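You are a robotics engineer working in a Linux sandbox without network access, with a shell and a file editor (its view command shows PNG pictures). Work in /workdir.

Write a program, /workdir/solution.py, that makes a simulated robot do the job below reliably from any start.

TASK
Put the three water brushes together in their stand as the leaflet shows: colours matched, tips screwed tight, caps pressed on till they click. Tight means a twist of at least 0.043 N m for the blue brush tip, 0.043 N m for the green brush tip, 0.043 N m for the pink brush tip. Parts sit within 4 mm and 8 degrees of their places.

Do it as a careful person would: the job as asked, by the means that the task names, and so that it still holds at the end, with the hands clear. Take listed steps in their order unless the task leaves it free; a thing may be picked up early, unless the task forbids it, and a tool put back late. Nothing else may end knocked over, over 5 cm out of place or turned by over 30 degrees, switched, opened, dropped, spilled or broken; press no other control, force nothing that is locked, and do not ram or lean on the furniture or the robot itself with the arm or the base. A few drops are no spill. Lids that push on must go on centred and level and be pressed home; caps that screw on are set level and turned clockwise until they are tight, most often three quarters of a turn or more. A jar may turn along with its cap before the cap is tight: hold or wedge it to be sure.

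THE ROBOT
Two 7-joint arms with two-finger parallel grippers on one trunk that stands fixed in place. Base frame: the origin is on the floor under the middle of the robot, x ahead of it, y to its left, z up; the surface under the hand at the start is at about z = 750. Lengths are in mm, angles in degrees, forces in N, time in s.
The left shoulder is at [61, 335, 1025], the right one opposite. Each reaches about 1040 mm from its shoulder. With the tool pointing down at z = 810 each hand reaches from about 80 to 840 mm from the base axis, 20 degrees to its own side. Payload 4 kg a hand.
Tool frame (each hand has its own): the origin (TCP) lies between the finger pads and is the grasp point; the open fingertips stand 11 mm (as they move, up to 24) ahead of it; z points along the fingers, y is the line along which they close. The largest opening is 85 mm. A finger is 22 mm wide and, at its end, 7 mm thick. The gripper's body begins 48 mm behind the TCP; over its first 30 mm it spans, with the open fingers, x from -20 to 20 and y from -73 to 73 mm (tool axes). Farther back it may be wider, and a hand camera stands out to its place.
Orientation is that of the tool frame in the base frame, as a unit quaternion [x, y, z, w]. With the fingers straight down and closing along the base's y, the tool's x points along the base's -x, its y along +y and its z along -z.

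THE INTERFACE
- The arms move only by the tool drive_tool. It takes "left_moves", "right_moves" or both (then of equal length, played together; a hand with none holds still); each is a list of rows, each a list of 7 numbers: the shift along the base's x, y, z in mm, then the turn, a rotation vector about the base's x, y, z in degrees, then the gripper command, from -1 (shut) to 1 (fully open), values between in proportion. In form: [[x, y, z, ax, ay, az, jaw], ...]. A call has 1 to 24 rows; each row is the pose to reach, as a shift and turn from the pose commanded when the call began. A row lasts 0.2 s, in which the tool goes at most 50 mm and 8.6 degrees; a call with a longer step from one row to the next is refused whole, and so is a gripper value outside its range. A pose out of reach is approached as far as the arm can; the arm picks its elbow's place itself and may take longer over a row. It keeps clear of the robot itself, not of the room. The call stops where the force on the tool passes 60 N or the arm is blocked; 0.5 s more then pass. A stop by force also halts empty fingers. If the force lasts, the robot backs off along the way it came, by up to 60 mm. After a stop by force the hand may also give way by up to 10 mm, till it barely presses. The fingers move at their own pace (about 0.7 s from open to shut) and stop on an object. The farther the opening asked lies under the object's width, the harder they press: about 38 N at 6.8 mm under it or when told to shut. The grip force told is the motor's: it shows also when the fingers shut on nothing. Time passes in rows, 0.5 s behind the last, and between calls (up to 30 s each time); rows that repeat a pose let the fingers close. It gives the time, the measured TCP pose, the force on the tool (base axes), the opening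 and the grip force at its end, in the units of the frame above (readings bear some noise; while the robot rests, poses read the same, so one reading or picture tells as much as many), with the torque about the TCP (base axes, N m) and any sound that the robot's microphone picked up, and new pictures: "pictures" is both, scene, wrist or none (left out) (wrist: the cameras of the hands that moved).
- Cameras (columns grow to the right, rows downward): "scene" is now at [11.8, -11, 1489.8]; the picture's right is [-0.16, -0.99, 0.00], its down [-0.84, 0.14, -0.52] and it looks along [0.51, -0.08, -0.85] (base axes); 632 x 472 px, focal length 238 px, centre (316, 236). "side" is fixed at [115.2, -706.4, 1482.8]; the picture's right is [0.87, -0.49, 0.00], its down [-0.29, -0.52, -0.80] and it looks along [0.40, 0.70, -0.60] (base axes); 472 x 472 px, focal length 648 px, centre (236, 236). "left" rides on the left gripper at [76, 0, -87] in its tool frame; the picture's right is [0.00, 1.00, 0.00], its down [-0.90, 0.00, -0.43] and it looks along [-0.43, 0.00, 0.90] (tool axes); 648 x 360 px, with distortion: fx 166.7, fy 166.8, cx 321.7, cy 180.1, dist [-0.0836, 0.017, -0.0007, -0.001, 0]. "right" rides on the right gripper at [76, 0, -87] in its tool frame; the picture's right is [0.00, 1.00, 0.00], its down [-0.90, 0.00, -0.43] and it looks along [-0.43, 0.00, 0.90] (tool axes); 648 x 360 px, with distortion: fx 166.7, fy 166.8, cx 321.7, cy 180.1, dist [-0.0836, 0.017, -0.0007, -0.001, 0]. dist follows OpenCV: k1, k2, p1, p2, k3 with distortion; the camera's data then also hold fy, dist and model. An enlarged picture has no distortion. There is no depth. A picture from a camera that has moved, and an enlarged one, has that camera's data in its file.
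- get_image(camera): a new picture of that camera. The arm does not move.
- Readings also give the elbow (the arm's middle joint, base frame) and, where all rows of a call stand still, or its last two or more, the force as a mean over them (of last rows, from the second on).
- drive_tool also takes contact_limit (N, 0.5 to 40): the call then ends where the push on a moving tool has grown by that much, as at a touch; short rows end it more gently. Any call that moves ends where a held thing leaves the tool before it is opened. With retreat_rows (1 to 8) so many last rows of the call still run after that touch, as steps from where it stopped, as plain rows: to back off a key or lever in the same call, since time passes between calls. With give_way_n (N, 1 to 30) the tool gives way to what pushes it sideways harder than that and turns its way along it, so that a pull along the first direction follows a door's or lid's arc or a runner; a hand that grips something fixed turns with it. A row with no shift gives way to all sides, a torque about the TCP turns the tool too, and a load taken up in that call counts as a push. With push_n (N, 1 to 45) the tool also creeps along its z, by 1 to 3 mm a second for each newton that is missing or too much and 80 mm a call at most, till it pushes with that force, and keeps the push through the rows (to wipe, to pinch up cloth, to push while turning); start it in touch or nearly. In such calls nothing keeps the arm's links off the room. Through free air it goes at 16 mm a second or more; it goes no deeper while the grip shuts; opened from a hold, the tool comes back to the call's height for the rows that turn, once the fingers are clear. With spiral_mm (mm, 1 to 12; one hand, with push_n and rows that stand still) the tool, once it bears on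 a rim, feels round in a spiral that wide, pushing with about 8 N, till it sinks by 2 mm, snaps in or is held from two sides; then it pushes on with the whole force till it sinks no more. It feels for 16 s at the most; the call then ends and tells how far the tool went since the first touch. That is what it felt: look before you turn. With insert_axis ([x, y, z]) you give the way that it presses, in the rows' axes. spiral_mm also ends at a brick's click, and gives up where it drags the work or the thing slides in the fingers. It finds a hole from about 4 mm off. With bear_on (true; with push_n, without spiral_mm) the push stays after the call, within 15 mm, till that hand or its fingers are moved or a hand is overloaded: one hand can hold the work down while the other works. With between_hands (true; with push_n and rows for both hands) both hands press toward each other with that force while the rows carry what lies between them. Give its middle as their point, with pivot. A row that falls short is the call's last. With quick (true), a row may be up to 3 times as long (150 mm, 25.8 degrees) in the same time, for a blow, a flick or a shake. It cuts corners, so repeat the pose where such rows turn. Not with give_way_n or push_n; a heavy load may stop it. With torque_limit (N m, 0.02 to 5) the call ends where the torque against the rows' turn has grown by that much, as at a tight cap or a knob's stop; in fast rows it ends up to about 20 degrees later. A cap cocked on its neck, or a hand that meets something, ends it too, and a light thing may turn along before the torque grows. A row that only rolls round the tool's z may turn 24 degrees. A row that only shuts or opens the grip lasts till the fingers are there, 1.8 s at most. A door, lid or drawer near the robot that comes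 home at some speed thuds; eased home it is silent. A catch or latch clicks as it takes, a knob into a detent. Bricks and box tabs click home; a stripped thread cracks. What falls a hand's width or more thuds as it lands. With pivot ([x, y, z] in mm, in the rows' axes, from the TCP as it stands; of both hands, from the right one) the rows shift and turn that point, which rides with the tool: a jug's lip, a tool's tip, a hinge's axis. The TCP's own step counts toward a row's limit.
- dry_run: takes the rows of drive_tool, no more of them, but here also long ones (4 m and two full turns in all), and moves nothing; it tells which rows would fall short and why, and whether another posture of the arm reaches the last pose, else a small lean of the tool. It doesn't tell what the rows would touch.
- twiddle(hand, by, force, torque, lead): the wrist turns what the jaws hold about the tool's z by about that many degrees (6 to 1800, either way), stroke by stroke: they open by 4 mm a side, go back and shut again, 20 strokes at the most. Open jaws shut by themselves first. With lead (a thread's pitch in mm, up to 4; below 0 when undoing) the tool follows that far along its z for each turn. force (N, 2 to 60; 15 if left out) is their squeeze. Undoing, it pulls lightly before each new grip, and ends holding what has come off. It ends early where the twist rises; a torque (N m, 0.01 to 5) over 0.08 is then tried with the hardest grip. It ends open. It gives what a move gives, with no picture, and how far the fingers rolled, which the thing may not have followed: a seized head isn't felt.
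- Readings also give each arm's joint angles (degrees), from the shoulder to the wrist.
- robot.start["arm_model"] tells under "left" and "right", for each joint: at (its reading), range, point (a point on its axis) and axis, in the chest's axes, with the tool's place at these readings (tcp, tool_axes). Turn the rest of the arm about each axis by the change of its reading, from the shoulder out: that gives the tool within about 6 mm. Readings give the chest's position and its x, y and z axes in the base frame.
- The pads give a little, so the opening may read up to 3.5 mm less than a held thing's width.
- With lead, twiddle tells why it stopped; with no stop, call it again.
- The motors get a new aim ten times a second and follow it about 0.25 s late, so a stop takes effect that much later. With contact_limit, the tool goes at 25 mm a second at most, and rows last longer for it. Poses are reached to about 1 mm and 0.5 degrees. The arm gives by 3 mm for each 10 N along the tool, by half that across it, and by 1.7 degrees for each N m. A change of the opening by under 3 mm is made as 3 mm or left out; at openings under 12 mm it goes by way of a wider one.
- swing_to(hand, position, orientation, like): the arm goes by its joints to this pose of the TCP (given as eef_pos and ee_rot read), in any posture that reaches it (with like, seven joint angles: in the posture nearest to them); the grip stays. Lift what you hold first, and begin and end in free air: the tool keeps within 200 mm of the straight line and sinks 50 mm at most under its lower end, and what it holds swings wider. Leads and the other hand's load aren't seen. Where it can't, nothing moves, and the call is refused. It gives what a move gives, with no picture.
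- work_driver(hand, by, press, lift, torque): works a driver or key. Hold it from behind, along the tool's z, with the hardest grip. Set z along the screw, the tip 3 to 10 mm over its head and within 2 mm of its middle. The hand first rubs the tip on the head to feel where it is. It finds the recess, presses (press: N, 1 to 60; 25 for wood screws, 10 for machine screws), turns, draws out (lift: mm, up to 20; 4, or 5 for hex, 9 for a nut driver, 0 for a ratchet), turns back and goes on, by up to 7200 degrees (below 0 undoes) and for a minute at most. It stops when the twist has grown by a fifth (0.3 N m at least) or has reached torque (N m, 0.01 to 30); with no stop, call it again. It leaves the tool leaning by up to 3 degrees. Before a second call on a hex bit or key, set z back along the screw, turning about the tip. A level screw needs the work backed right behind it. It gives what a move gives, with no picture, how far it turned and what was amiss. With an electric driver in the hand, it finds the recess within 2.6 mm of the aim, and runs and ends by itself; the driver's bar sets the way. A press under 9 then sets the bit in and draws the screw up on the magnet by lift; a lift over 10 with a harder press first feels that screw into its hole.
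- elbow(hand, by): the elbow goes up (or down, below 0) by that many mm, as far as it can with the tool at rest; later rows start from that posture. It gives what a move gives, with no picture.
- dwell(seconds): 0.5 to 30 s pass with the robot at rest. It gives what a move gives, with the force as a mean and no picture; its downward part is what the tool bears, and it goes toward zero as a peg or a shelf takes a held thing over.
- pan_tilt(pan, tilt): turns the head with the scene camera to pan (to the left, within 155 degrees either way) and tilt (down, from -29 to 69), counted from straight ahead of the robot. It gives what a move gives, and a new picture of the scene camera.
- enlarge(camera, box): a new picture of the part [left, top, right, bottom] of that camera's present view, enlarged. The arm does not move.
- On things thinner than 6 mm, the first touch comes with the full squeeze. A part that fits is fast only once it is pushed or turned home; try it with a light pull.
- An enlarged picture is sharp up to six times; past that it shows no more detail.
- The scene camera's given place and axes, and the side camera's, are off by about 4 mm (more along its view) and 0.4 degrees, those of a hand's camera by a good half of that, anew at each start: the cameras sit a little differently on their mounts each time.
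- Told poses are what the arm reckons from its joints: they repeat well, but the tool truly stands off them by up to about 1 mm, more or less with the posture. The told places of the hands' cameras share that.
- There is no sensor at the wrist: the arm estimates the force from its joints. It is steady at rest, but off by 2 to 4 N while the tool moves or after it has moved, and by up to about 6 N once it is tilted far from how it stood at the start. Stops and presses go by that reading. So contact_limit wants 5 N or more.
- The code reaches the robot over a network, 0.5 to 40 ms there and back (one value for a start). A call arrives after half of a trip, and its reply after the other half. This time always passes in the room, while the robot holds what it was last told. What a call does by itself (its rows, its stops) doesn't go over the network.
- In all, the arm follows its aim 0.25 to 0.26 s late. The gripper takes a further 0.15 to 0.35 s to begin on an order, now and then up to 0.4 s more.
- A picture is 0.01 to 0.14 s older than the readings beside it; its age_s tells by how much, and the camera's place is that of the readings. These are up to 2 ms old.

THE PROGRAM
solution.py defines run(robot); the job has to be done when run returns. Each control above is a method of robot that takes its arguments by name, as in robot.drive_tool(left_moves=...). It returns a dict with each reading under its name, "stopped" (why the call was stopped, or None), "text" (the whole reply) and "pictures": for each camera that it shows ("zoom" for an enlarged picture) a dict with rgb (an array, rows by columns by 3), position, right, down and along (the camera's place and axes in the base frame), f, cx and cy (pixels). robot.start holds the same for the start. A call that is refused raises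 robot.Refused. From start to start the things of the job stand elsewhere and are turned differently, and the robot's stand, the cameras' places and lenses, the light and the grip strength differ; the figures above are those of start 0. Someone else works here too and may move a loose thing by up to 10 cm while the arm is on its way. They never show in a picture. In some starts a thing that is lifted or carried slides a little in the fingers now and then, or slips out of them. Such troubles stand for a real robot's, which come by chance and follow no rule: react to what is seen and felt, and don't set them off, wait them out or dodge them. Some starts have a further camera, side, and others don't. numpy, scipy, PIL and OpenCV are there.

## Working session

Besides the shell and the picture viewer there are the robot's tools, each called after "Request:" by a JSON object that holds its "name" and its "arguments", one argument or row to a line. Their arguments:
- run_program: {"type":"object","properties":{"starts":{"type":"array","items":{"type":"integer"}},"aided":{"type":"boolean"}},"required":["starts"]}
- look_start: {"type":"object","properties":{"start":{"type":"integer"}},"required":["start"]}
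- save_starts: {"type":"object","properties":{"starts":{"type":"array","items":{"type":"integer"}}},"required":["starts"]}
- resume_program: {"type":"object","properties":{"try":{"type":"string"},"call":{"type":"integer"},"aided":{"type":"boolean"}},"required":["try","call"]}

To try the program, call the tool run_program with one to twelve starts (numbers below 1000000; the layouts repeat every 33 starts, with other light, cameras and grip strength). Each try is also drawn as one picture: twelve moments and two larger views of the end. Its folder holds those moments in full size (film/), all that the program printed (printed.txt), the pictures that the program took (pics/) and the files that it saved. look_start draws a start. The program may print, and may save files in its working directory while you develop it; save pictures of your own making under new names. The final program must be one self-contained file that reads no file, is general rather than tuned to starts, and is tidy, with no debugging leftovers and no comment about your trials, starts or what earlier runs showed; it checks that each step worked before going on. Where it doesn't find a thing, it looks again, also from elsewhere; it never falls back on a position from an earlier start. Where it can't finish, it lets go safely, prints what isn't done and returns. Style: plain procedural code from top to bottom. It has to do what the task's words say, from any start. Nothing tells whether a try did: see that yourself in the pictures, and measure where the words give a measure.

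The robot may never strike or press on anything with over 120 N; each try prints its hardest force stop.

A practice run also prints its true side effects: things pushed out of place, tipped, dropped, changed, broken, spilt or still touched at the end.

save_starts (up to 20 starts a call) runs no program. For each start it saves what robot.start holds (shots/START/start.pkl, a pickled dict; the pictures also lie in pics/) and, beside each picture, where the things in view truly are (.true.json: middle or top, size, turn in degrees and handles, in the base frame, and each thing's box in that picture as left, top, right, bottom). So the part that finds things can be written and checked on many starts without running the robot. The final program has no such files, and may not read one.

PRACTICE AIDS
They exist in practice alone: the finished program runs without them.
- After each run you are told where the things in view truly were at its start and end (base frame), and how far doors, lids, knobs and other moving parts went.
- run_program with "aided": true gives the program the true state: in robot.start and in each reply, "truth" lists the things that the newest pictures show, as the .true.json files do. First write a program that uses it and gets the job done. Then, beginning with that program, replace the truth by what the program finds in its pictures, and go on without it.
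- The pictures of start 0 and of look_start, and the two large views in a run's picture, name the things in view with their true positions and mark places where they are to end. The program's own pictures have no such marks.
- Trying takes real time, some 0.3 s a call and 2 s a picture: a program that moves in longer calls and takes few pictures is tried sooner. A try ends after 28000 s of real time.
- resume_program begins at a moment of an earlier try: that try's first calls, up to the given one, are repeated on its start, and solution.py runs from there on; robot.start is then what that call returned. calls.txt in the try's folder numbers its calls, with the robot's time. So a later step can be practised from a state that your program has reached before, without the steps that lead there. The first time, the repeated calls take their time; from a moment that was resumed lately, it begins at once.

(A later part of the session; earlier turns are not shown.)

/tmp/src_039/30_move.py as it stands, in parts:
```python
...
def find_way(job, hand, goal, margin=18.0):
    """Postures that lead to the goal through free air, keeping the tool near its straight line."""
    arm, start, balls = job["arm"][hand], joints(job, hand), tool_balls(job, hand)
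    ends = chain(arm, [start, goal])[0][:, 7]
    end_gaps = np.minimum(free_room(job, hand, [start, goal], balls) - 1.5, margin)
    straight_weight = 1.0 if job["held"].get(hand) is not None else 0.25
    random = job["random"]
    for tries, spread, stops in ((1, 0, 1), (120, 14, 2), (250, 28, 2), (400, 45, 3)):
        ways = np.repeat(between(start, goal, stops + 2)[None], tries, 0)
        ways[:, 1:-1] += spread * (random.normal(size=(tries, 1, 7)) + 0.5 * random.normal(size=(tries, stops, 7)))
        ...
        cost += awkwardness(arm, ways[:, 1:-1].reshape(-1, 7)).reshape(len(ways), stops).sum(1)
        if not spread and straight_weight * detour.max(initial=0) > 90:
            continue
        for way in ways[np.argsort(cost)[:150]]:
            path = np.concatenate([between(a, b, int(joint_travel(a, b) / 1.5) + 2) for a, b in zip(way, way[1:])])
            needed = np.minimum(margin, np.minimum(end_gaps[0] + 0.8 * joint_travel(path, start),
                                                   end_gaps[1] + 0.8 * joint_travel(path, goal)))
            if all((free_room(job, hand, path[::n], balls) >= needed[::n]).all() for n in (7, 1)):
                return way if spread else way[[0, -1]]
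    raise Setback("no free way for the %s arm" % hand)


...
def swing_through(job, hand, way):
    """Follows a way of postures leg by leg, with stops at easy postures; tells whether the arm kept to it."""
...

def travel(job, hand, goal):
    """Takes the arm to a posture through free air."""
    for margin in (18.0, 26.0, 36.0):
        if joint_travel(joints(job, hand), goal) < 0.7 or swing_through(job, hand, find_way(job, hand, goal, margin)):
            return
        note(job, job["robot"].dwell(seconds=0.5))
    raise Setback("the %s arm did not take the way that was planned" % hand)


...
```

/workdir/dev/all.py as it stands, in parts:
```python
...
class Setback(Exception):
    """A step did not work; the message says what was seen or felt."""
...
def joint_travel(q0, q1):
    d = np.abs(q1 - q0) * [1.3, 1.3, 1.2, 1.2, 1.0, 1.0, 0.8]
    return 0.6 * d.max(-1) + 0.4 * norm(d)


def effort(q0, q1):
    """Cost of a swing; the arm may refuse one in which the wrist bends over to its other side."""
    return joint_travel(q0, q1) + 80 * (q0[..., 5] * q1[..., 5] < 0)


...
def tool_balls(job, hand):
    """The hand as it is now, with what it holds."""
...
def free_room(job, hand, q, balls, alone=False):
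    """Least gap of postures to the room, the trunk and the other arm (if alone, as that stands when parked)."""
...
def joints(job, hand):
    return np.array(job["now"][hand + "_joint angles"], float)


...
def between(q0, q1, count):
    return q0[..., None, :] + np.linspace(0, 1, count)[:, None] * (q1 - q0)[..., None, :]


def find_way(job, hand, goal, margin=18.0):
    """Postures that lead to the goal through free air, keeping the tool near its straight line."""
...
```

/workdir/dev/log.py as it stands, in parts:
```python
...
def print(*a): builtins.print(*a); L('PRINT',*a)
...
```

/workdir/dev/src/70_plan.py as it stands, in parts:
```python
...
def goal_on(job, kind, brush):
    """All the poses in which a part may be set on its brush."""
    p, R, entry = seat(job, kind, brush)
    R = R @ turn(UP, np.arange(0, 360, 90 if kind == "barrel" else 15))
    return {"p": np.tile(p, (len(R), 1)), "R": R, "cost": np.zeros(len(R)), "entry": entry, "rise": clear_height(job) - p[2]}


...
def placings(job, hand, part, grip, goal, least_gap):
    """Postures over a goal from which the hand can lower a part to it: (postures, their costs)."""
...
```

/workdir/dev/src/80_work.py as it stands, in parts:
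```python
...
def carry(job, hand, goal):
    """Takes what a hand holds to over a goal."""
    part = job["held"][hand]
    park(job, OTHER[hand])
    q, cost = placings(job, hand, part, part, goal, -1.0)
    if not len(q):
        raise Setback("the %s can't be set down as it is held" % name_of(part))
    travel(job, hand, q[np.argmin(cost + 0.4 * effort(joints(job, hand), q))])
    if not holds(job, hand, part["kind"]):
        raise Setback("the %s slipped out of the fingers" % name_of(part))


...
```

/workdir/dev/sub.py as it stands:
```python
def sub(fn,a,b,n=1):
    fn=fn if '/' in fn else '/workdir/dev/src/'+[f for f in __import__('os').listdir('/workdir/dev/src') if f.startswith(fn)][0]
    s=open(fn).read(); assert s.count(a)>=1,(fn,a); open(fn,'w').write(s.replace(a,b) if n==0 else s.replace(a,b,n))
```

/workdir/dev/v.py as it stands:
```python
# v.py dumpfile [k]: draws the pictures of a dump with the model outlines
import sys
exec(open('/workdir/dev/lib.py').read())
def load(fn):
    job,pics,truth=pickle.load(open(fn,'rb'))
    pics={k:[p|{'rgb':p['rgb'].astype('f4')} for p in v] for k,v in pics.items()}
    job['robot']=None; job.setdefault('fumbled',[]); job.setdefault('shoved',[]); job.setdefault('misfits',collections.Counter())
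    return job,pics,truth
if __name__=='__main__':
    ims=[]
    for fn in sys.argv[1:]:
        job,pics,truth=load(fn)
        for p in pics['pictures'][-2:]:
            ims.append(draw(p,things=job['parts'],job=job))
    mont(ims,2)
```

```bash
cd /workdir; cat dev/g.sh; dev/g.sh 040 26 "not held" 6 14 | cut -c1-220; echo ----; dev/g.sh 040 59 "left the tool" 12 6 | cut -c1-220 | head -40; echo ----; dev/g.sh 040 110 "not held" 5 10 | cut -c1-220; echo ---; dev/g.sh 040 22 "stand stays" 3 3 | cut -c1-220; echo ---; dev/g.sh 040 28 "no free way" 4 4 | cut -c1-220
```

```text
#!/bin/bash
# g.sh run start pattern before after
grep -E -B${4:-4} -A${5:-0} "${3:-PRINT}" /workdir/runs/$1_start$2/log.txt | grep -v SETBACK | cut -c1-${W:-200}
 535.2 c243  DONE tip blue
 540.6 c248  examine pink tip 0.72 err[-1.5 -0.5  0.9] tilt 103/101
 540.6 c248  plan pink tip NONE
 540.6 c248  plan pink tip right t-30 r-10 f1 s-4 b2.5 o13 160
 559.6 c255   second look pink tip 0.80 err[ 0.4 -0.3  0.9] tilt 101/101 [ 2.1 -0.5  0.8]
 559.6 c255   revised t-30 r-17 f1 s-4 b3.0 o13
 565.8 c259   not held: width 8.5 [-1.0, 0.9, 1.7] [183.3, 240.3, 783.9] [182.6 239.8 783.9]
 565.8 c259  PRINT The tip of the pink brush: the fingers missed the pink tip.
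 585.3 c268  examine pink tip 0.81 err[-0.5 -0.8 -1.1] tilt 100/101
 585.3 c268  plan pink tip NONE
 585.3 c268  plan pink tip right t-30 r-23 f-1 s-4 b2.5 o4 267
 599.0 c275   second look pink tip 0.85 err[ 0.1 -1.6 -0.8] tilt 101/101 [ 0.6 -1.   0. ]
 599.0 c275   revised t-15 r-23 f-1 s-4 b2.5 o8
 609.5 c282  taken pink tip w 12.4 f 18.0 [ 2.5 -0.  23.6] [-9.7 -0.   2.6]
 612.3 c284     drive_tool  stopped in row 18 (right hand): touch  [250.7, 145.6, 791.6] [-0.9, 0.7, 1.6] 12.4
 619.0 c286  laid aside
 629.9 c293  examine pink tip 0.80 err[-0.8 -0.4  1.7] tilt 99/101
 629.9 c293  plan pink tip right t10 r0 f1 s9 b6.0 o13 129
 645.9 c301   second look pink tip 0.83 err[ 0.7 -1.   0.4] tilt 101/101 [ 1.5 -0.9 -0.6]
 645.9 c301   revised t10 r0 f1 s9 b5.0 o13
----
 555.8 c248  plan pink tip right t0 r0 f1 s-4 b2.5 o4 153
 573.3 c256   second look pink tip 0.81 err[-0.3  1.   0.2] tilt 100/101 [ 0.9  0.3 -0.5]
 573.3 c256   revised t15 r0 f1 s-4 b2.5 o4
 582.4 c262  taken pink tip w 12.3 f 8.2 [10.3  0.  20.8] [ 9.7  0.  -2.6]
 585.8 c264     drive_tool  stopped in row 18 (right hand): touch  [259.9, 167.7, 791.4] [-0.6, -0.1, 2.6] 12.0
 592.5 c266  laid aside
 607.0 c273  examine pink tip 0.82 err[0.2 1.7 0.8] tilt 100/101
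 607.0 c273  plan pink tip NONE
 607.0 c273  plan pink tip right t0 r0 f1 s7 b5.0 o13 85
 625.0 c281   second look pink tip 0.85 err[-0.3  1.2  0.8] tilt 100/101 [-0.4 -0.2  0.3]
 625.0 c281   revised t0 r0 f1 s7 b5.0 o13
 633.2 c287  taken pink tip w 12.7 f 4.9 [-7.3 -0.  18.9] [10.  0.  0.]
 633.2 c288     swing_to  stopped (right hand): the held thing left the tool; the commanded pose is now the measured one  [280.4, 157.9, 838.8] [0.8, 0.2, 1.3] 8.7
 634.9 c288  PRINT The tip of the pink brush: the right arm was stopped on its way: stopped (right hand): the held thing left the tool; the commanded pose is now the measured one.
 636.4 c289   not held: width 8.7 [-1.0, 0.7, 1.2] [278.2, 158.8, 839.7] [280.4 157.9 838.8]
 641.4 c295  look on brush tip pink False
 649.8 c304  re-survey missing []
 661.1 c309  examine pink tip 0.78 err[ 0.4  0.5 -0.4] tilt 99/101
 661.1 c309  plan pink tip left t40 r0 f1 s7 b5.0 o13 134
----
 697.5 c353  examine green tip 0.83 err[-0.8 -0.4 -1.2] tilt 105/102
 697.5 c353  plan green tip NONE
 697.5 c353  plan green tip left t30 r23 f1 s-4 b2.5 o13 134
 708.6 c359   second look green tip 0.85 err[-0.5  0.1 -0.1] tilt 102/102 [0.1 0.5 0. ]
 708.6 c359   revised t30 r23 f1 s-4 b2.5 o13
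 714.6 c363   not held: width 8.4 [-0.7, 2.3, 3.6] [357.1, 46.5, 780.8] [357.   46.7 780.2]
 714.6 c363  PRINT The tip of the green brush: the fingers missed the green tip.
 722.8 c369  examine green tip 0.83 err[-0.   0.4  0.8] tilt 92/91
 722.8 c369  plan green tip NONE
 722.8 c369  plan green tip NONE
 722.8 c369  plan shove green tip [373.   35.4 756.8] ('left', 'push', array([-32.5,  44.4,  -0. ]), array([  0.,   0., -10.]), array([ 0.,  0., 10.]), -101)
 737.6 c374   second look green tip 0.85 err[-0.1 -0.   1.2] tilt 91/91 [-0.2 -0.4 -0. ]
 752.1 c383  searched [356.7  57.2 757.2] 77.5 missing []
 755.0 c386  examine green tip 0.81 err[-0.2  0.   0.2] tilt 88/91
 755.0 c386  plan green tip left t50 r0 f1 s9 b4.5 o13 101
---
  11.9 c15    find stand True ('0.53', 'err[-1.1  6.2  0. ] tilt 0/0')
  17.2 c21    find stand True ('0.84', 'err[-0.3 -1.2 -0.5] tilt 0/0')
  17.2 c21   survey missing [] board z 761.5 err[-0.3 -1.2 -0.6] tilt 0/0
  31.3 c24    stand stays False err[-34.3  56.8  -0.6] tilt 0/0
  31.3 c25    find stand True ('0.63', 'err[-0.3 -1.3 -0.5] tilt 0/0')
  31.3 c25   examine green tip 0.82 err[ 0.5 -1.9 -0.5] tilt 105/102
  31.3 c25   plan green tip NONE
---
  47.7 c37   plan green barrel left t20 r0 f1 s60 b4.5 o8 149
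  55.2 c43    second look green barrel 0.82 err[-1.1  1.8 -1.5] tilt 91/90 [ 1.   0.5 -0.7]
  55.2 c43    revised t20 r0 f1 s60 b6.0 o8
  63.8 c49   taken green barrel w 16.0 f 16.2 [-53.8  -0.   41.5] [ 9.4  0.  -3.4]
  63.8 c49   PRINT The barrel of the green brush: no free way for the left arm.
  71.4 c53      drive_tool  stopped in row 18 (left hand): touch  [297.4, 262.3, 789.4] [1.2, 0.3, 0.8] 16.0
  78.3 c55   laid aside
  81.3 c58   examine blue barrel 0.78 err[-1.8  1.2 -2.5] tilt 90/90
  81.3 c58   plan blue barrel left t30 r0 f1 s60 b5.0 o13 110
```

```bash
cd /workdir && ls runs/040_start28/*fail*; cat > dev/t47.py <<'EOF'
__name__='x'
exec(open('/workdir/dev/v.py').read())
job,pics,truth=load(sorted(glob.glob('runs/040_start28/*fail.pkl'))[0])
hand,part=next(iter(job['held'].items())); arm=job['arm'][hand]
goal=goal_on(job,'barrel','green')
q,cost=placings(job,hand,part,part,goal,-1.0); c=cost+0.4*effort(joints(job,hand),q); balls=tool_balls(job,hand)
print(joints(job,hand),free_room(job,hand,[joints(job,hand)],balls))
for i in np.argsort(c)[:10]:
    t=time.time()
    try: w=len(find_way(job,hand,q[i]))
    except Setback: w=None
    print(q[i].round(),'%.0f'%c[i],free_room(job,hand,[q[i]],balls),w,'%.1f'%(time.time()-t), free_room(job,hand,between(joints(job,hand),q[i],12),balls).round())
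EOF
python3 dev/t47.py; grep -l "no free way" runs/0[23]*/printed.txt | tr '\n' ' '
```

```text
runs/040_start28/0049_fail.pkl
runs/040_start28/0111_fail.pkl
runs/040_start28/0160_fail.pkl
runs/040_start28/0226_fail.pkl
[ -99.6  -43.5 -123.9  108.1  -20.4   57.4   73.6] [22.62]
[-49.  59. -42. 118. -44.  47. 147.] 94 [25.] None 1.7 [ 23. -21. -24.  34.  65.  65.  65.  65.  65.  65.  65.  25.]
[-58.  70. -60. 118. -20.  36. 122.] 100 [25.] 4 0.9 [ 23. -24. -11.  57.  65.  65.  65.  65.  65.  65.  65.  25.]
[-104.  -76. -122.   68.    2.   97. -118.] 124 [25.] 2 0.0 [23. 25. 22. 26. 32. 34. 39. 36. 26. 21. 21. 25.]
[-111.  -69. -142.   68.   16.   99. -130.] 133 [25.] 2 0.0 [23. 28. 22. 23. 30. 34. 37. 41. 32. 21. 21. 25.]
[-20.  48.   0. 119. 114. -75. -12.] 144 [25.] None 1.8 [ 23. -16. -34.  16.  65.  65.  65.  65.  24.  15.  43.  25.]
[-36.  51. -22. 118. 122. -60. -20.] 145 [25.] 4 1.2 [ 23. -18. -31.  21.  65.  65.  65.  65.  29.  21.  46.  25.]
[-36.  51. -22. 119. -58.  60. 160.] 145 [25.] None 1.7 [ 23. -18. -31.  21.  65.  65.  65.  65.  65.  65.  65.  25.]
[ -4.  50.  23. 120. 108. -90.  -6.] 153 [25.] None 1.7 [ 23. -17. -33.  22.  65.  65.  65.  65.  14.   7.  41.  25.]
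[-49.  59. -42. 118. 136. -47. -34.] 154 [25.] 4 1.1 [ 23. -21. -24.  34.  65.  65.  65.  65.  35.  28.  51.  25.]
[-119.  -65. -161.   69.   27.  102. -141.] 161 [25.] 2 0.0 [23. 30. 24. 21. 25. 35. 37. 40. 40. 24. 20. 25.]
runs/037_start67/printed.txt runs/037_start71/printed.txt runs/039_start28/printed.txt 
```

```bash
cd /workdir && python3 - <<'EOF'
exec(open('/workdir/dev/sub.py').read())
sub('30','''keeping the tool near its straight line."""''','''keeping the tool near its straight line; or None."""''')
sub('30','''                return way if spread else way[[0, -1]]
    raise Setback("no free way for the %s arm" % hand)
''','''                return way if spread else way[[0, -1]]
    return None
''')
sub('30','''def travel(job, hand, goal):
    """Takes the arm to a posture through free air."""
    for margin in (18.0, 26.0, 36.0):
        if joint_travel(joints(job, hand), goal) < 0.7 or swing_through(job, hand, find_way(job, hand, goal, margin)):
            return
''','''def travel(job, hand, *goals):
    """Takes the arm through free air to the first of the postures that it has a way to."""
    for margin in (18.0, 26.0, 36.0):
        if joint_travel(joints(job, hand), goals[0]) < 0.7:
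            return
        way = next((way for goal in goals if (way := find_way(job, hand, goal, margin)) is not None), None)
        if way is None:
            raise Setback("no free way for the %s arm" % hand)
        if swing_through(job, hand, way):
            return
''')
sub('80','travel(job, hand, q[np.argmin(cost + 0.4 * effort(joints(job, hand), q))])','travel(job, hand, *q[np.argsort(cost + 0.4 * effort(joints(job, hand), q))[:5]])')
EOF
python3 - <<'EOF'
import re
s=open('/workdir/dev/src/30_move.py').read()
s=s.replace('''        way = next((way for goal in goals if (way := find_way(job, hand, goal, margin)) is not None), None)
''','''        ways = (find_way(job, hand, goal, margin) for goal in goals)
        way = next((one for one in ways if one is not None), None)
''')
open('/workdir/dev/src/30_move.py','w').write(s)
EOF
grep -n "find_way" dev/src/*.py; dev/build.sh dev/log.py
```

```text
dev/src/30_move.py:72:def find_way(job, hand, goal, margin=18.0):
dev/src/30_move.py:154:        ways = (find_way(job, hand, goal, margin) for goal in goals)
```

Request:
{"name": "run_program", "arguments": {
  "starts": [53,54,55,56,57,58,60,61,62,63,92,143],
  "aided": true
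}}

```text
start 53: the program ran to its end; ended at 916 s after 437 calls; force stops 0; side effects: none; picture: runs/041_start53/film.png
truly, at the start (base frame, mm): water brush stand middle [470.0, 150.0, 780.0], turned -90.0 degrees; blue brush barrel middle [345.0, 146.0, 770.0], turned 89.0 degrees; green brush barrel middle [395.0, 146.0, 770.0], turned 89.0 degrees; pink brush barrel middle [295.0, 146.0, 770.0], turned 89.0 degrees; blue brush tip middle [525.0, 362.0, 769.0], turned -60.0 degrees; water brush cap middle [321.0, -13.0, 771.0], turned -54.0 degrees; green brush tip middle [278.0, 227.0, 767.0], turned -72.0 degrees; water brush cap middle [450.0, -73.0, 771.0], turned -167.0 degrees; pink brush tip middle [328.0, 231.0, 767.0], turned -133.0 degrees; water brush cap middle [282.0, 52.0, 771.0], turned -158.0 degrees; water brush drawing board middle [515.0, 150.0, 762.0], turned -90.0 degrees; leaflet middle [672.0, 150.0, 895.0], turned -90.0 degrees
truly, at the end (base frame, mm): water brush stand middle [470.0, 151.0, 780.0], turned -90.0 degrees; blue brush barrel middle [470.0, 216.0, 818.0], turned -92.0 degrees; green brush barrel middle [470.0, 150.0, 818.0], turned -90.0 degrees; pink brush barrel middle [469.0, 85.0, 818.0], turned -2.0 degrees; blue brush tip middle [470.0, 216.0, 879.0], turned 75.0 degrees; water brush cap middle [470.0, 216.0, 884.0], turned -16.0 degrees; green brush tip middle [470.0, 150.0, 881.0], turned 106.0 degrees; water brush cap middle [469.0, 85.0, 884.0], turned -150.0 degrees; pink brush tip middle [469.0, 85.0, 883.0], turned 73.0 degrees; water brush cap middle [470.0, 150.0, 884.0], turned 179.0 degrees
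All three brushes are together.
robot time 916, cpu 64, calls 437

start 54: the program ran to its end; ended at 966 s after 457 calls; force stops 0; side effects: none; picture: runs/041_start54/film.png
truly, at the start (base frame, mm): water brush stand middle [420.0, 200.0, 780.0], turned -90.0 degrees; blue brush barrel middle [295.0, 196.0, 770.0], turned 89.0 degrees; green brush barrel middle [345.0, 196.0, 770.0], turned 89.0 degrees; pink brush barrel middle [245.0, 196.0, 770.0], turned 89.0 degrees; blue brush tip middle [302.0, 327.0, 769.0], turned -13.0 degrees; water brush cap middle [304.0, 96.0, 771.0], turned -157.0 degrees; green brush tip middle [259.0, 71.0, 767.0], turned -78.0 degrees; water brush cap middle [473.0, 25.0, 771.0], turned 105.0 degrees; pink brush tip middle [235.0, 304.0, 767.0], turned -138.0 degrees; water brush cap middle [331.0, 24.0, 771.0], turned -96.0 degrees; water brush drawing board middle [465.0, 200.0, 762.0], turned -90.0 degrees; leaflet middle [622.0, 200.0, 895.0], turned -90.0 degrees
truly, at the end (base frame, mm): water brush stand middle [428.0, 262.0, 780.0], turned -90.0 degrees; blue brush barrel middle [427.0, 328.0, 818.0], turned -90.0 degrees; green brush barrel middle [428.0, 262.0, 818.0], turned -92.0 degrees; pink brush barrel middle [428.0, 197.0, 818.0], turned 90.0 degrees; blue brush tip middle [427.0, 328.0, 879.0], turned 76.0 degrees; water brush cap middle [428.0, 262.0, 884.0], turned -151.0 degrees; green brush tip middle [428.0, 262.0, 881.0], turned 69.0 degrees; water brush cap middle [427.0, 328.0, 884.0], turned 3.0 degrees; pink brush tip middle [428.0, 197.0, 883.0], turned -44.0 degrees; water brush cap middle [428.0, 197.0, 884.0], turned -150.0 degrees
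The barrel of the green brush: the stand has been moved.
All three brushes are together.
robot time 966, cpu 70, calls 456

start 55: the program ran to its end; ended at 1006 s after 480 calls; force stops 0; side effects: none; picture: runs/041_start55/film.png
truly, at the start (base frame, mm): water brush stand middle [425.0, 30.0, 780.0], turned 81.0 degrees; blue brush barrel middle [295.0, 46.0, 770.0], turned 90.0 degrees; green brush barrel middle [345.0, 46.0, 770.0], turned 90.0 degrees; pink brush barrel middle [245.0, 46.0, 770.0], turned 90.0 degrees; blue brush tip middle [286.0, 189.0, 769.0], turned -52.0 degrees; water brush cap middle [242.0, -146.0, 771.0], turned 28.0 degrees; green brush tip middle [458.0, 171.0, 767.0], turned -134.0 degrees; water brush cap middle [331.0, -220.0, 759.0], turned 47.0 degrees; pink brush tip middle [255.0, 239.0, 767.0], turned 156.0 degrees; water brush cap middle [265.0, 133.0, 771.0], turned 73.0 degrees; leaflet middle [622.0, 50.0, 895.0], turned -90.0 degrees; water brush drawing board middle [465.0, 50.0, 762.0], turned -90.0 degrees
truly, at the end (base frame, mm): water brush stand middle [425.0, 30.0, 780.0], turned 81.0 degrees; blue brush barrel middle [415.0, -34.0, 818.0], turned -13.0 degrees; green brush barrel middle [425.0, 30.0, 818.0], turned -100.0 degrees; pink brush barrel middle [435.0, 94.0, 818.0], turned -100.0 degrees; blue brush tip middle [415.0, -34.0, 879.0], turned -58.0 degrees; water brush cap middle [415.0, -34.0, 884.0], turned 141.0 degrees; green brush tip middle [425.0, 30.0, 881.0], turned -172.0 degrees; water brush cap middle [435.0, 94.0, 884.0], turned 68.0 degrees; pink brush tip middle [435.0, 94.0, 883.0], turned 170.0 degrees; water brush cap middle [425.0, 30.0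, 884.0], turned 66.0 degrees
The tip of the green brush: no free way for the right arm.
All three brushes are together.
robot time 1006, cpu 71, calls 480

start 56: the program ran to its end; ended at 895 s after 436 calls; force stops 0; side effects: none; picture: runs/041_start56/film.png
truly, at the start (base frame, mm): water brush stand middle [532.0, 137.0, 780.0], turned 96.0 degrees; blue brush barrel middle [395.0, 145.0, 770.0], turned 90.0 degrees; green brush barrel middle [445.0, 145.0, 770.0], turned 90.0 degrees; pink brush barrel middle [345.0, 145.0, 770.0], turned 90.0 degrees; blue brush tip middle [432.0, 276.0, 769.0], turned -153.0 degrees; water brush cap middle [550.0, -14.0, 771.0], turned -61.0 degrees; green brush tip middle [556.0, 429.0, 755.0], turned -168.0 degrees; water brush cap middle [477.0, -23.0, 771.0], turned -132.0 degrees; pink brush tip middle [370.0, 463.0, 755.0], turned -6.0 degrees; water brush cap middle [569.0, -56.0, 771.0], turned 171.0 degrees; water brush drawing board middle [565.0, 150.0, 762.0], turned -90.0 degrees; leaflet middle [722.0, 150.0, 895.0], turned -90.0 degrees
truly, at the end (base frame, mm): water brush stand middle [532.0, 137.0, 780.0], turned 96.0 degrees; blue brush barrel middle [538.0, 72.0, 818.0], turned 93.0 degrees; green brush barrel middle [532.0, 137.0, 818.0], turned -86.0 degrees; pink brush barrel middle [525.0, 202.0, 818.0], turned -87.0 degrees; blue brush tip middle [538.0, 72.0, 879.0], turned -88.0 degrees; water brush cap middle [532.0, 137.0, 884.0], turned 5.0 degrees; green brush tip middle [532.0, 137.0, 881.0], turned 110.0 degrees; water brush cap middle [538.0, 72.0, 884.0], turned -157.0 degrees; pink brush tip middle [525.0, 202.0, 883.0], turned 67.0 degrees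; water brush cap middle [525.0, 202.0, 884.0], turned -9.0 degrees
All three brushes are together.
robot time 895, cpu 66, calls 436

start 57: the program ran to its end; ended at 928 s after 443 calls; force stops 0; side effects: none; picture: runs/041_start57/film.png
truly, at the start (base frame, mm): water brush stand middle [535.0, 181.0, 780.0], turned -104.0 degrees; blue brush barrel middle [395.0, 146.0, 770.0], turned 90.0 degrees; green brush barrel middle [445.0, 146.0, 770.0], turned 90.0 degrees; pink brush barrel middle [345.0, 146.0, 770.0], turned 90.0 degrees; blue brush tip middle [534.0, 405.0, 756.0], turned -137.0 degrees; water brush cap middle [385.0, -81.0, 771.0], turned 136.0 degrees; green brush tip middle [332.0, 234.0, 767.0], turned 38.0 degrees; water brush cap middle [335.0, -42.0, 771.0], turned -93.0 degrees; pink brush tip middle [441.0, 303.0, 767.0], turned 130.0 degrees; water brush cap middle [568.0, -75.0, 771.0], turned 25.0 degrees; leaflet middle [722.0, 150.0, 895.0], turned -90.0 degrees; water brush drawing board middle [565.0, 150.0, 762.0], turned -90.0 degrees
truly, at the end (base frame, mm): water brush stand middle [535.0, 181.0, 780.0], turned -104.0 degrees; blue brush barrel middle [551.0, 245.0, 818.0], turned -107.0 degrees; green brush barrel middle [535.0, 182.0, 818.0], turned -106.0 degrees; pink brush barrel middle [519.0, 118.0, 818.0], turned 74.0 degrees; blue brush tip middle [551.0, 245.0, 879.0], turned -76.0 degrees; water brush cap middle [519.0, 118.0, 884.0], turned -165.0 degrees; green brush tip middle [535.0, 182.0, 881.0], turned 57.0 degrees; water brush cap middle [551.0, 245.0, 884.0], turned -16.0 degrees; pink brush tip middle [519.0, 118.0, 883.0], turned -46.0 degrees; water brush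 cap middle [535.0, 182.0, 884.0], turned 76.0 degrees
All three brushes are together.
robot time 928, cpu 68, calls 442

start 58: the program ran to its end; ended at 1061 s after 521 calls; force stops 0; side effects: none; picture: runs/041_start58/film.png
truly, at the start (base frame, mm): water brush stand middle [464.0, 98.0, 780.0], turned 96.0 degrees; blue brush barrel middle [295.0, 46.0, 770.0], turned 92.0 degrees; green brush barrel middle [345.0, 46.0, 770.0], turned 92.0 degrees; pink brush barrel middle [245.0, 46.0, 770.0], turned 92.0 degrees; blue brush tip middle [405.0, 294.0, 760.0], turned 136.0 degrees; water brush cap middle [495.0, -120.0, 771.0], turned -178.0 degrees; green brush tip middle [225.0, 170.0, 767.0], turned 6.0 degrees; water brush cap middle [210.0, -161.0, 771.0], turned -162.0 degrees; pink brush tip middle [486.0, -34.0, 767.0], turned 93.0 degrees; water brush cap middle [215.0, 101.0, 771.0], turned 119.0 degrees; leaflet middle [622.0, 50.0, 895.0], turned -90.0 degrees; water brush drawing board middle [465.0, 50.0, 762.0], turned -90.0 degrees
truly, at the end (base frame, mm): water brush stand middle [464.0, 98.0, 780.0], turned 96.0 degrees; blue brush barrel middle [471.0, 34.0, 818.0], turned 93.0 degrees; green brush barrel middle [464.0, 98.0, 818.0], turned -86.0 degrees; pink brush barrel middle [457.0, 163.0, 818.0], turned -88.0 degrees; blue brush tip middle [471.0, 34.0, 879.0], turned 84.0 degrees; water brush cap middle [464.0, 98.0, 884.0], turned 109.0 degrees; green brush tip middle [464.0, 98.0, 881.0], turned -178.0 degrees; water brush cap middle [457.0, 163.0, 884.0], turned 65.0 degrees; pink brush tip middle [457.0, 163.0, 883.0], turned 75.0 degrees; water brush cap middle [471.0, 34.0, 884.0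], turned 142.0 degrees
The tip of the pink brush: the fingers have no room at the pink tip.
All three brushes are together.
robot time 1061, cpu 84, calls 521

start 60: the program ran to its end; ended at 1072 s after 517 calls; force stops 0; side effects: none; picture: runs/041_start60/film.png
truly, at the start (base frame, mm): water brush stand middle [420.0, 50.0, 780.0], turned -90.0 degrees; blue brush barrel middle [295.0, 45.0, 770.0], turned 89.0 degrees; green brush barrel middle [345.0, 45.0, 770.0], turned 89.0 degrees; pink brush barrel middle [245.0, 45.0, 770.0], turned 89.0 degrees; blue brush tip middle [330.0, 154.0, 769.0], turned 163.0 degrees; water brush cap middle [259.0, 174.0, 771.0], turned 128.0 degrees; green brush tip middle [193.0, 125.0, 755.0], turned 121.0 degrees; water brush cap middle [500.0, -29.0, 771.0], turned 142.0 degrees; pink brush tip middle [497.0, 40.0, 768.0], turned 119.0 degrees; water brush cap middle [216.0, -97.0, 771.0], turned -43.0 degrees; leaflet middle [622.0, 50.0, 895.0], turned -90.0 degrees; water brush drawing board middle [465.0, 50.0, 762.0], turned -90.0 degrees
truly, at the end (base frame, mm): water brush stand middle [404.0, -3.0, 780.0], turned -90.0 degrees; blue brush barrel middle [405.0, 62.0, 818.0], turned -92.0 degrees; green brush barrel middle [404.0, -3.0, 818.0], turned 88.0 degrees; pink brush barrel middle [404.0, -68.0, 818.0], turned -2.0 degrees; blue brush tip middle [405.0, 62.0, 879.0], turned -46.0 degrees; water brush cap middle [404.0, -68.0, 884.0], turned 133.0 degrees; green brush tip middle [404.0, -3.0, 881.0], turned 139.0 degrees; water brush cap middle [404.0, -3.0, 884.0], turned 117.0 degrees; pink brush tip middle [404.0, -68.0, 883.0], turned -60.0 degrees;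 water brush cap middle [405.0, 62.0, 884.0], turned -45.0 degrees
The tip of the green brush: the fingers missed the green tip.
All three brushes are together.
robot time 1072, cpu 85, calls 517

start 61: the program ran to its end; ended at 1098 s after 568 calls; force stops 0; side effects: none; picture: runs/041_start61/film.png
truly, at the start (base frame, mm): water brush stand middle [420.0, 150.0, 780.0], turned -90.0 degrees; blue brush barrel middle [295.0, 146.0, 770.0], turned 89.0 degrees; green brush barrel middle [345.0, 146.0, 770.0], turned 89.0 degrees; pink brush barrel middle [245.0, 146.0, 770.0], turned 89.0 degrees; blue brush tip middle [484.0, 84.0, 769.0], turned 161.0 degrees; water brush cap middle [461.0, -76.0, 771.0], turned 96.0 degrees; green brush tip middle [353.0, 50.0, 767.0], turned 147.0 degrees; water brush cap middle [498.0, -32.0, 771.0], turned -35.0 degrees; pink brush tip middle [312.0, 349.0, 767.0], turned 119.0 degrees; water brush cap middle [479.0, 141.0, 771.0], turned -173.0 degrees; leaflet middle [622.0, 150.0, 895.0], turned -90.0 degrees; water brush drawing board middle [465.0, 150.0, 762.0], turned -90.0 degrees
truly, at the end (base frame, mm): water brush stand middle [417.0, 152.0, 780.0], turned -94.0 degrees; blue brush barrel middle [422.0, 217.0, 818.0], turned -94.0 degrees; green brush barrel middle [417.0, 152.0, 818.0], turned -95.0 degrees; pink brush barrel middle [413.0, 87.0, 818.0], turned 86.0 degrees; blue brush tip middle [422.0, 217.0, 879.0], turned 178.0 degrees; water brush cap middle [422.0, 217.0, 884.0], turned 105.0 degrees; green brush tip middle [417.0, 152.0, 881.0], turned -80.0 degrees; water brush cap middle [417.0, 152.0, 884.0], turned -1.0 degrees; pink brush tip middle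 [413.0, 87.0, 883.0], turned 11.0 degrees; water brush cap middle [413.0, 87.0, 884.0], turned -135.0 degrees
The tip of the blue brush: the left arm was stopped on its way: stopped (left hand): the held thing left the tool; the commanded pose is now the measured one.
The cap of the pink brush: the fingers have no room at the cap.
All three brushes are together.
robot time 1098, cpu 107, calls 568

start 62: the program ran to its end; ended at 929 s after 469 calls; force stops 0; side effects: none; picture: runs/041_start62/film.png
truly, at the start (base frame, mm): water brush stand middle [470.0, 50.0, 780.0], turned -90.0 degrees; blue brush barrel middle [345.0, 46.0, 770.0], turned 89.0 degrees; green brush barrel middle [395.0, 46.0, 770.0], turned 89.0 degrees; pink brush barrel middle [295.0, 46.0, 770.0], turned 89.0 degrees; blue brush tip middle [326.0, 147.0, 769.0], turned -20.0 degrees; water brush cap middle [355.0, -176.0, 771.0], turned -106.0 degrees; green brush tip middle [265.0, -5.0, 769.0], turned -44.0 degrees; water brush cap middle [470.0, -107.0, 771.0], turned -93.0 degrees; pink brush tip middle [461.0, 218.0, 768.0], turned -163.0 degrees; water brush cap middle [257.0, 48.0, 771.0], turned 137.0 degrees; leaflet middle [672.0, 50.0, 895.0], turned -90.0 degrees; water brush drawing board middle [515.0, 50.0, 762.0], turned -90.0 degrees
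truly, at the end (base frame, mm): water brush stand middle [470.0, 50.0, 780.0], turned -90.0 degrees; blue brush barrel middle [471.0, 116.0, 818.0], turned -93.0 degrees; green brush barrel middle [470.0, 50.0, 818.0], turned -92.0 degrees; pink brush barrel middle [470.0, -15.0, 818.0], turned 86.0 degrees; blue brush tip middle [471.0, 116.0, 879.0], turned -107.0 degrees; water brush cap middle [470.0, -15.0, 884.0], turned -152.0 degrees; green brush tip middle [470.0, 50.0, 881.0], turned 179.0 degrees; water brush cap middle [470.0, 50.0, 884.0], turned 75.0 degrees; pink brush tip middle [470.0, -15.0, 883.0], turned -64.0 degrees; water brush cap middle [471.0, 116.0, 884.0], turned -1.0 degrees
All three brushes are together.
robot time 929, cpu 68, calls 469

start 63: the program ran to its end; ended at 884 s after 436 calls; force stops 0; side effects: none; picture: runs/041_start63/film.png
truly, at the start (base frame, mm): water brush stand middle [570.0, 100.0, 780.0], turned -90.0 degrees; blue brush barrel middle [445.0, 95.0, 770.0], turned 89.0 degrees; green brush barrel middle [495.0, 95.0, 770.0], turned 89.0 degrees; pink brush barrel middle [395.0, 95.0, 770.0], turned 89.0 degrees; blue brush tip middle [583.0, 258.0, 769.0], turned 8.0 degrees; water brush cap middle [573.0, -35.0, 771.0], turned -40.0 degrees; green brush tip middle [357.0, 23.0, 767.0], turned 147.0 degrees; water brush cap middle [610.0, -110.0, 771.0], turned 13.0 degrees; pink brush tip middle [514.0, 229.0, 767.0], turned -68.0 degrees; water brush cap middle [468.0, -137.0, 769.0], turned 155.0 degrees; water brush drawing board middle [615.0, 100.0, 762.0], turned -90.0 degrees; leaflet middle [772.0, 100.0, 895.0], turned -90.0 degrees
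truly, at the end (base frame, mm): water brush stand middle [570.0, 100.0, 780.0], turned -90.0 degrees; blue brush barrel middle [570.0, 165.0, 818.0], turned -93.0 degrees; green brush barrel middle [570.0, 100.0, 818.0], turned -93.0 degrees; pink brush barrel middle [570.0, 35.0, 818.0], turned 88.0 degrees; blue brush tip middle [570.0, 165.0, 879.0], turned 58.0 degrees; water brush cap middle [570.0, 100.0, 884.0], turned 0.0 degrees; green brush tip middle [570.0, 100.0, 881.0], turned -151.0 degrees; water brush cap middle [570.0, 165.0, 884.0], turned 60.0 degrees; pink brush tip middle [570.0, 35.0, 883.0], turned -121.0 degrees; water brush cap middle [570.0, 35.0, 884.0], turned -149.0 degrees
All three brushes are together.
robot time 884, cpu 66, calls 435

start 92: the program ran to its end; ended at 1175 s after 588 calls; force stops 0; side effects: none; picture: runs/041_start92/film.png
truly, at the start (base frame, mm): water brush stand middle [446.0, -6.0, 780.0], turned -88.0 degrees; blue brush barrel middle [295.0, 45.0, 770.0], turned 91.0 degrees; green brush barrel middle [345.0, 45.0, 770.0], turned 91.0 degrees; pink brush barrel middle [245.0, 45.0, 770.0], turned 91.0 degrees; blue brush tip middle [327.0, 216.0, 769.0], turned -167.0 degrees; water brush cap middle [249.0, -131.0, 771.0], turned -70.0 degrees; green brush tip middle [217.0, -3.0, 768.0], turned -77.0 degrees; water brush cap middle [339.0, -70.0, 771.0], turned 119.0 degrees; pink brush tip middle [192.0, 266.0, 755.0], turned 138.0 degrees; water brush cap middle [243.0, -82.0, 771.0], turned 139.0 degrees; leaflet middle [622.0, 50.0, 895.0], turned -90.0 degrees; water brush drawing board middle [465.0, 50.0, 762.0], turned -90.0 degrees
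truly, at the end (base frame, mm): water brush stand middle [446.0, -6.0, 780.0], turned -88.0 degrees; blue brush barrel middle [443.0, 59.0, 818.0], turned -88.0 degrees; green brush barrel middle [446.0, -6.0, 818.0], turned -91.0 degrees; pink brush barrel middle [449.0, -71.0, 818.0], turned 89.0 degrees; blue brush tip middle [443.0, 59.0, 879.0], turned 167.0 degrees; water brush cap middle [449.0, -71.0, 884.0], turned 137.0 degrees; green brush tip middle [446.0, -6.0, 881.0], turned -179.0 degrees; water brush cap middle [446.0, -6.0, 884.0], turned 106.0 degrees; pink brush tip middle [449.0, -71.0, 883.0], turned -62.0 degrees; water brush cap middle [443.0, 59.0, 884.0], turned 48.0 degrees
The tip of the blue brush: the blue tip is not where it was seen.
The tip of the pink brush: the fingers missed the pink tip.
All three brushes are together.
robot time 1175, cpu 83, calls 588

start 143: the program ran to its end; ended at 1156 s after 663 calls; force stops 0; side effects: none; picture: runs/041_start143/film.png
truly, at the start (base frame, mm): water brush stand middle [704.0, 50.0, 780.0], turned -50.0 degrees; blue brush barrel middle [601.0, -42.0, 770.0], turned 135.0 degrees; green brush barrel middle [636.0, -7.0, 770.0], turned 135.0 degrees; pink brush barrel middle [565.0, -77.0, 770.0], turned 135.0 degrees; blue brush tip middle [745.0, 105.0, 769.0], turned -36.0 degrees; water brush cap middle [828.0, -41.0, 771.0], turned -27.0 degrees; green brush tip middle [373.0, 36.0, 755.0], turned -114.0 degrees; water brush cap middle [713.0, -59.0, 771.0], turned 178.0 degrees; pink brush tip middle [434.0, 17.0, 768.0], turned 131.0 degrees; water brush cap middle [517.0, 35.0, 771.0], turned -149.0 degrees; water brush drawing board middle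 [718.0, 81.0, 762.0], turned -45.0 degrees
truly, at the end (base frame, mm): water brush stand middle [702.0, 49.0, 780.0], turned -51.0 degrees; blue brush barrel middle [661.0, 100.0, 818.0], turned 38.0 degrees; green brush barrel middle [702.0, 49.0, 818.0], turned 40.0 degrees; pink brush barrel middle [743.0, -1.0, 818.0], turned 37.0 degrees; blue brush tip middle [661.0, 100.0, 879.0], turned -79.0 degrees; water brush cap middle [661.0, 100.0, 884.0], turned 68.0 degrees; green brush tip middle [702.0, 49.0, 881.0], turned -124.0 degrees; water brush cap middle [702.0, 49.0, 884.0], turned 138.0 degrees; pink brush tip middle [743.0, -1.0, 883.0], turned -82.0 degrees; water brush cap middle [743.0, -1.0, 884.0], turned 174.0 degrees
The tip of the green brush: the fingers missed the green tip.
The tip of the green brush: the fingers have no room at the green tip.
All three brushes are together.
robot time 1156, cpu 84, calls 663
```

```bash
cd /workdir; cat > dev/t48.py <<'EOF'
import sys,glob,pickle,numpy as np
for d in sys.argv[1:]:
    last=None
    for f in sorted(glob.glob(d+'/*.pkl')):
        t=pickle.load(open(f,'rb'))[2] or []
        s=[x for x in t if 'stand' in x['name']]
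        if s:
            v=np.r_[s[0]['centre'][:2],s[0].get('yaw',s[0].get('turned',s[0].get('turn',0)))]
            if last is None or np.abs(v-last).max()>1.2: print(f,v); last=v
EOF
python3 dev/t48.py runs/041_start61 runs/040_start28 runs/039_start31 runs/041_start143; grep -v "watch\|examine\|check\|second" runs/041_start61/log.txt | cut -c1-190 | sed -n 1,75p;  dev/g.sh 041 55 "no free way" 4 3
```

```text
runs/041_start61/0026_survey.pkl [420. 150. -90.]
runs/041_start61/0375_examine.pkl [417. 152. -94.]
runs/040_start28/0023_survey.pkl [420. 150. -90.]
runs/040_start28/0415_examine.pkl [420. 152. -91.]
runs/041_start143/0025_survey.pkl [704.  50. -50.]
runs/041_start143/0221_examine.pkl [702.  50. -50.]
  11.7 c18    find stand True ('0.69', 'err[3.1 1.4 0. ] tilt 0/0')
  16.8 c26    find stand True ('0.77', 'err[-1.3 -0.4  1. ] tilt 0/0')
  16.8 c26   survey missing [] board z 763.0 err[-1.3 -0.4  1. ] tilt 0/0
  35.5 c29   plan green tip NONE
  35.5 c29   plan green tip right t-15 r0 f1 s-4 b8.0 o13 83
  50.3 c36    revised t-15 r0 f1 s-4 b8.0 o13
  58.9 c42   taken green tip w 12.3 f 17.4 [ 4.1 -0.  20.4] [9.7 0.  2.6]
  61.3 c44      drive_tool  stopped in row 18 (right hand): touch  [338.6, 3.2, 788.7] [-1.1, -1.2, 0.1] 12.3
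  68.0 c46   laid aside
  79.8 c52   plan cap left t30 r15 f-1 s32 b3.0 o4 187
  83.2 c55   plan green tip right t30 r0 f1 s9 b4.0 o13 105
  89.0 c60   plan blue tip NONE
  89.0 c60   plan blue tip left t30 r5 f1 s9 b3.0 o13 101
  99.3 c66    revised t30 r5 f1 s9 b3.0 o8
 109.2 c73   taken blue tip w 12.8 f 17.1 [ 0.5 -0.  27.3] [ 8.7 -0.  -5. ]
 113.7 c77      drive_tool  stopped in row 18 (left hand): touch  [237.2, 6.6, 792.7] [1.7, 0.7, 1.0] 12.8
 120.4 c79   laid aside
 123.0 c82   plan green barrel left t20 r0 f1 s60 b5.0 o8 144
 131.8 c88    revised t20 r0 f1 s60 b5.0 o8
 139.9 c94   taken green barrel w 16.1 f 16.9 [-52.9  -0.   42.3] [ 9.4  0.  -3.4]
 160.4 c111  set on green
 160.4 c113  DONE barrel green
 165.8 c118  plan blue barrel left t30 r0 f1 s60 b5.0 o13 104
 176.1 c124   revised t30 r0 f1 s60 b5.0 o13
 184.5 c130  taken blue barrel w 16.1 f 17.1 [-46.2   0.   51.2] [ 8.6 -0.  -5. ]
 202.3 c142     drive_tool  stopped in row 13 (left hand): touch  [420.2, 238.1, 836.7] [4.1, -0.9, 1.4] 16.1
 209.7 c146  set on blue
 209.7 c148  DONE barrel blue
 213.2 c151  plan pink barrel left t40 r0 f1 s60 b6.0 o13 133
 224.7 c157   revised t40 r0 f1 s60 b5.0 o13
 233.4 c163  taken pink barrel w 16.1 f 16.9 [-38.8   0.   59.6] [ 7.6 -0.  -6.5]
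 255.2 c171   witness True [ 164.7 -285.   189.3]
 256.8 c176     drive_tool  stopped in row 13 (left hand): touch  [419.7, 62.8, 837.3] [2.7, -0.2, 1.1] 16.1
 268.3 c182  set on pink
 268.3 c184  DONE barrel pink
 271.2 c187  plan green tip right t40 r0 f1 s9 b3.5 o13 100
 296.2 c195   revised t30 r0 f1 s9 b5.0 o13
 304.8 c201  taken green tip w 12.8 f 16.4 [-2. -0. 26.] [ 8.7 -0.  -5. ]
 317.3 c214     drive_tool  stopped in row 8 (right hand): touch  [432.0, 131.0, 879.2] [-0.8, -1.4, 4.1] 12.8
 322.4 c218  set on green
 336.3 c229  twiddle 1030.0 6 None [419.6, 149.9, 887.7] 19.6
 400.9 c230  twiddle 42.0 2 the twist at the wrist rose to the torque asked for [419.6, 149.6, 887.6] 19.6
 424.2 c231  twiddle 3.0 2 the twist at the wrist rose to the torque asked for [419.8, 149.5, 887.5] 20.5
 437.4 c234  DONE tip green
 449.2 c239  plan pink tip left t40 r0 f1 s12 b5.0 o13 116
 460.8 c245   revised t40 r0 f1 s12 b5.0 o8
 470.2 c252  taken pink tip w 12.3 f 17.0 [-1.9  0.  29. ] [ 7.7  0.  -6.4]
 490.7 c269  set on pink
 501.4 c280  twiddle 790.0 5 None [419.6, 84.0, 889.6] 19.6
 560.8 c281  twiddle 271.0 4 the twist at the wrist rose to the torque asked for [419.3, 84.8, 889.1] 19.6
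 598.8 c282  twiddle 9.0 2 the twist at the wrist rose to the torque asked for [419.5, 84.9, 889.2] 20.5
 612.2 c285  DONE tip pink
 616.8 c290  plan blue tip left t30 r0 f-1 s9 b4.0 o13 103
 620.9 c294   revised t30 r0 f-1 s9 b4.5 o13
 629.1 c300  taken blue tip w 12.8 f 16.8 [ 1.5 -0.  26.2] [-8.7  0.  -5. ]
 635.1 c303     swing_to  stopped (left hand): the held thing left the tool; the commanded pose is now the measured one thud [387.1, 195.2, 934.1] [1.9, 3.9, -3.1] 9.2
 636.9 c303  set_on SETBACK the left arm was stopped on its way: stopped (left hand): the held thing left the tool; the commanded pose is now the measured one
 636.9 c303  PRINT The tip of the blue brush: the left arm was stopped on its way: stopped (left hand): the held thing left the tool; the commanded pose is now the measured one.
 638.4 c304   not held: width 9.2 [1.3, 1.3, -1.8] [386.4, 192.4, 934.5] [387.1 195.2 934.1]
 643.7 c310  look on brush tip blue False
 653.7 c322  re-survey missing [('cap', None)]
 668.2 c327  plan blue tip left t30 r0 f-1 s9 b4.0 o13 103
 672.7 c331   revised t30 r0 f-1 s9 b4.5 o13
 680.7 c337  taken blue tip w 12.3 f 16.7 [ 1.4  0.  26.4] [-8.7  0.  -5. ]
 696.8 c350     drive_tool  stopped in row 8 (left hand): touch  [425.9, 236.2, 876.0] [1.9, -1.7, -0.7] 12.8
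 702.2 c354  set on blue
 713.1 c365  twiddle 980.0 6 None [419.3, 214.9, 888.7] 19.6
 776.4 c366  twiddle 95.0 3 the twist at the wrist rose to the torque asked for [420.6, 215.2, 888.7] 19.6
 801.1 c367  twiddle 2.0 2 the twist at the wrist rose to the torque asked for [420.5, 215.2, 888.7] 19.6
 814.0 c370  DONE tip blue
 821.2 c375  plan cap left t40 r0 f1 s40 b8.0 o13 90
 829.8 c381   revised t40 r0 f1 s32 b7.0 o13
 838.7 c387  taken cap w 18.7 f 16.6 [-18.5   0.   40.8] [ 7.6 -0.  -6.4]
 853.0 c400     drive_tool  stopped in row 19 (left hand): touch  [417.0, 170.5, 895.6] [2.6, -1.2, 1.8] 18.7
 860.8 c404  set on green
 241.1 c174   watch m 0.70 0.85 off [-0.1  0.1 11.1] grip [ 8.6  0.6 21.9] [-10.   -0.    0.1] err[2.6 0.1 0.3] tilt 0/0 | tgt err[ 1.6 -0.2  0.2] tilt 0/0 scene [2.6 0.7 1.8] [46, 120, 43, 45]
 242.3 c176     drive_tool  stopped in row 8 (right hand): touch  [405.6, 33.0, 872.4] [-0.7, -3.0, 3.5] 12.8
 244.8 c178   watch m 0.68 0.85 off [-0.4  0.2  0.1] grip [ 8.6  0.7 21.7] [-10.   -0.1   0.2] err[2.5 0.  0.4] tilt 1/0 | tgt err[ 2.5 -0.2  0.4] tilt 0/0 scene [2.7 0.8 1.8] [44, 113, 39, 33]
 248.1 c181  set on green
 250.0 c183  PRINT The tip of the green brush: no free way for the right arm.
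 267.0 c191  examine blue tip 0.83 err[-0.7  0.6 -0.1] tilt 89/91
 267.0 c191  plan blue tip right t30 r0 f1 s9 b5.0 o13 106
 282.1 c199   second look blue tip 0.84 err[-0.4  0.3 -0.5] tilt 91/91 [ 0.1 -0.5 -0.6]
```

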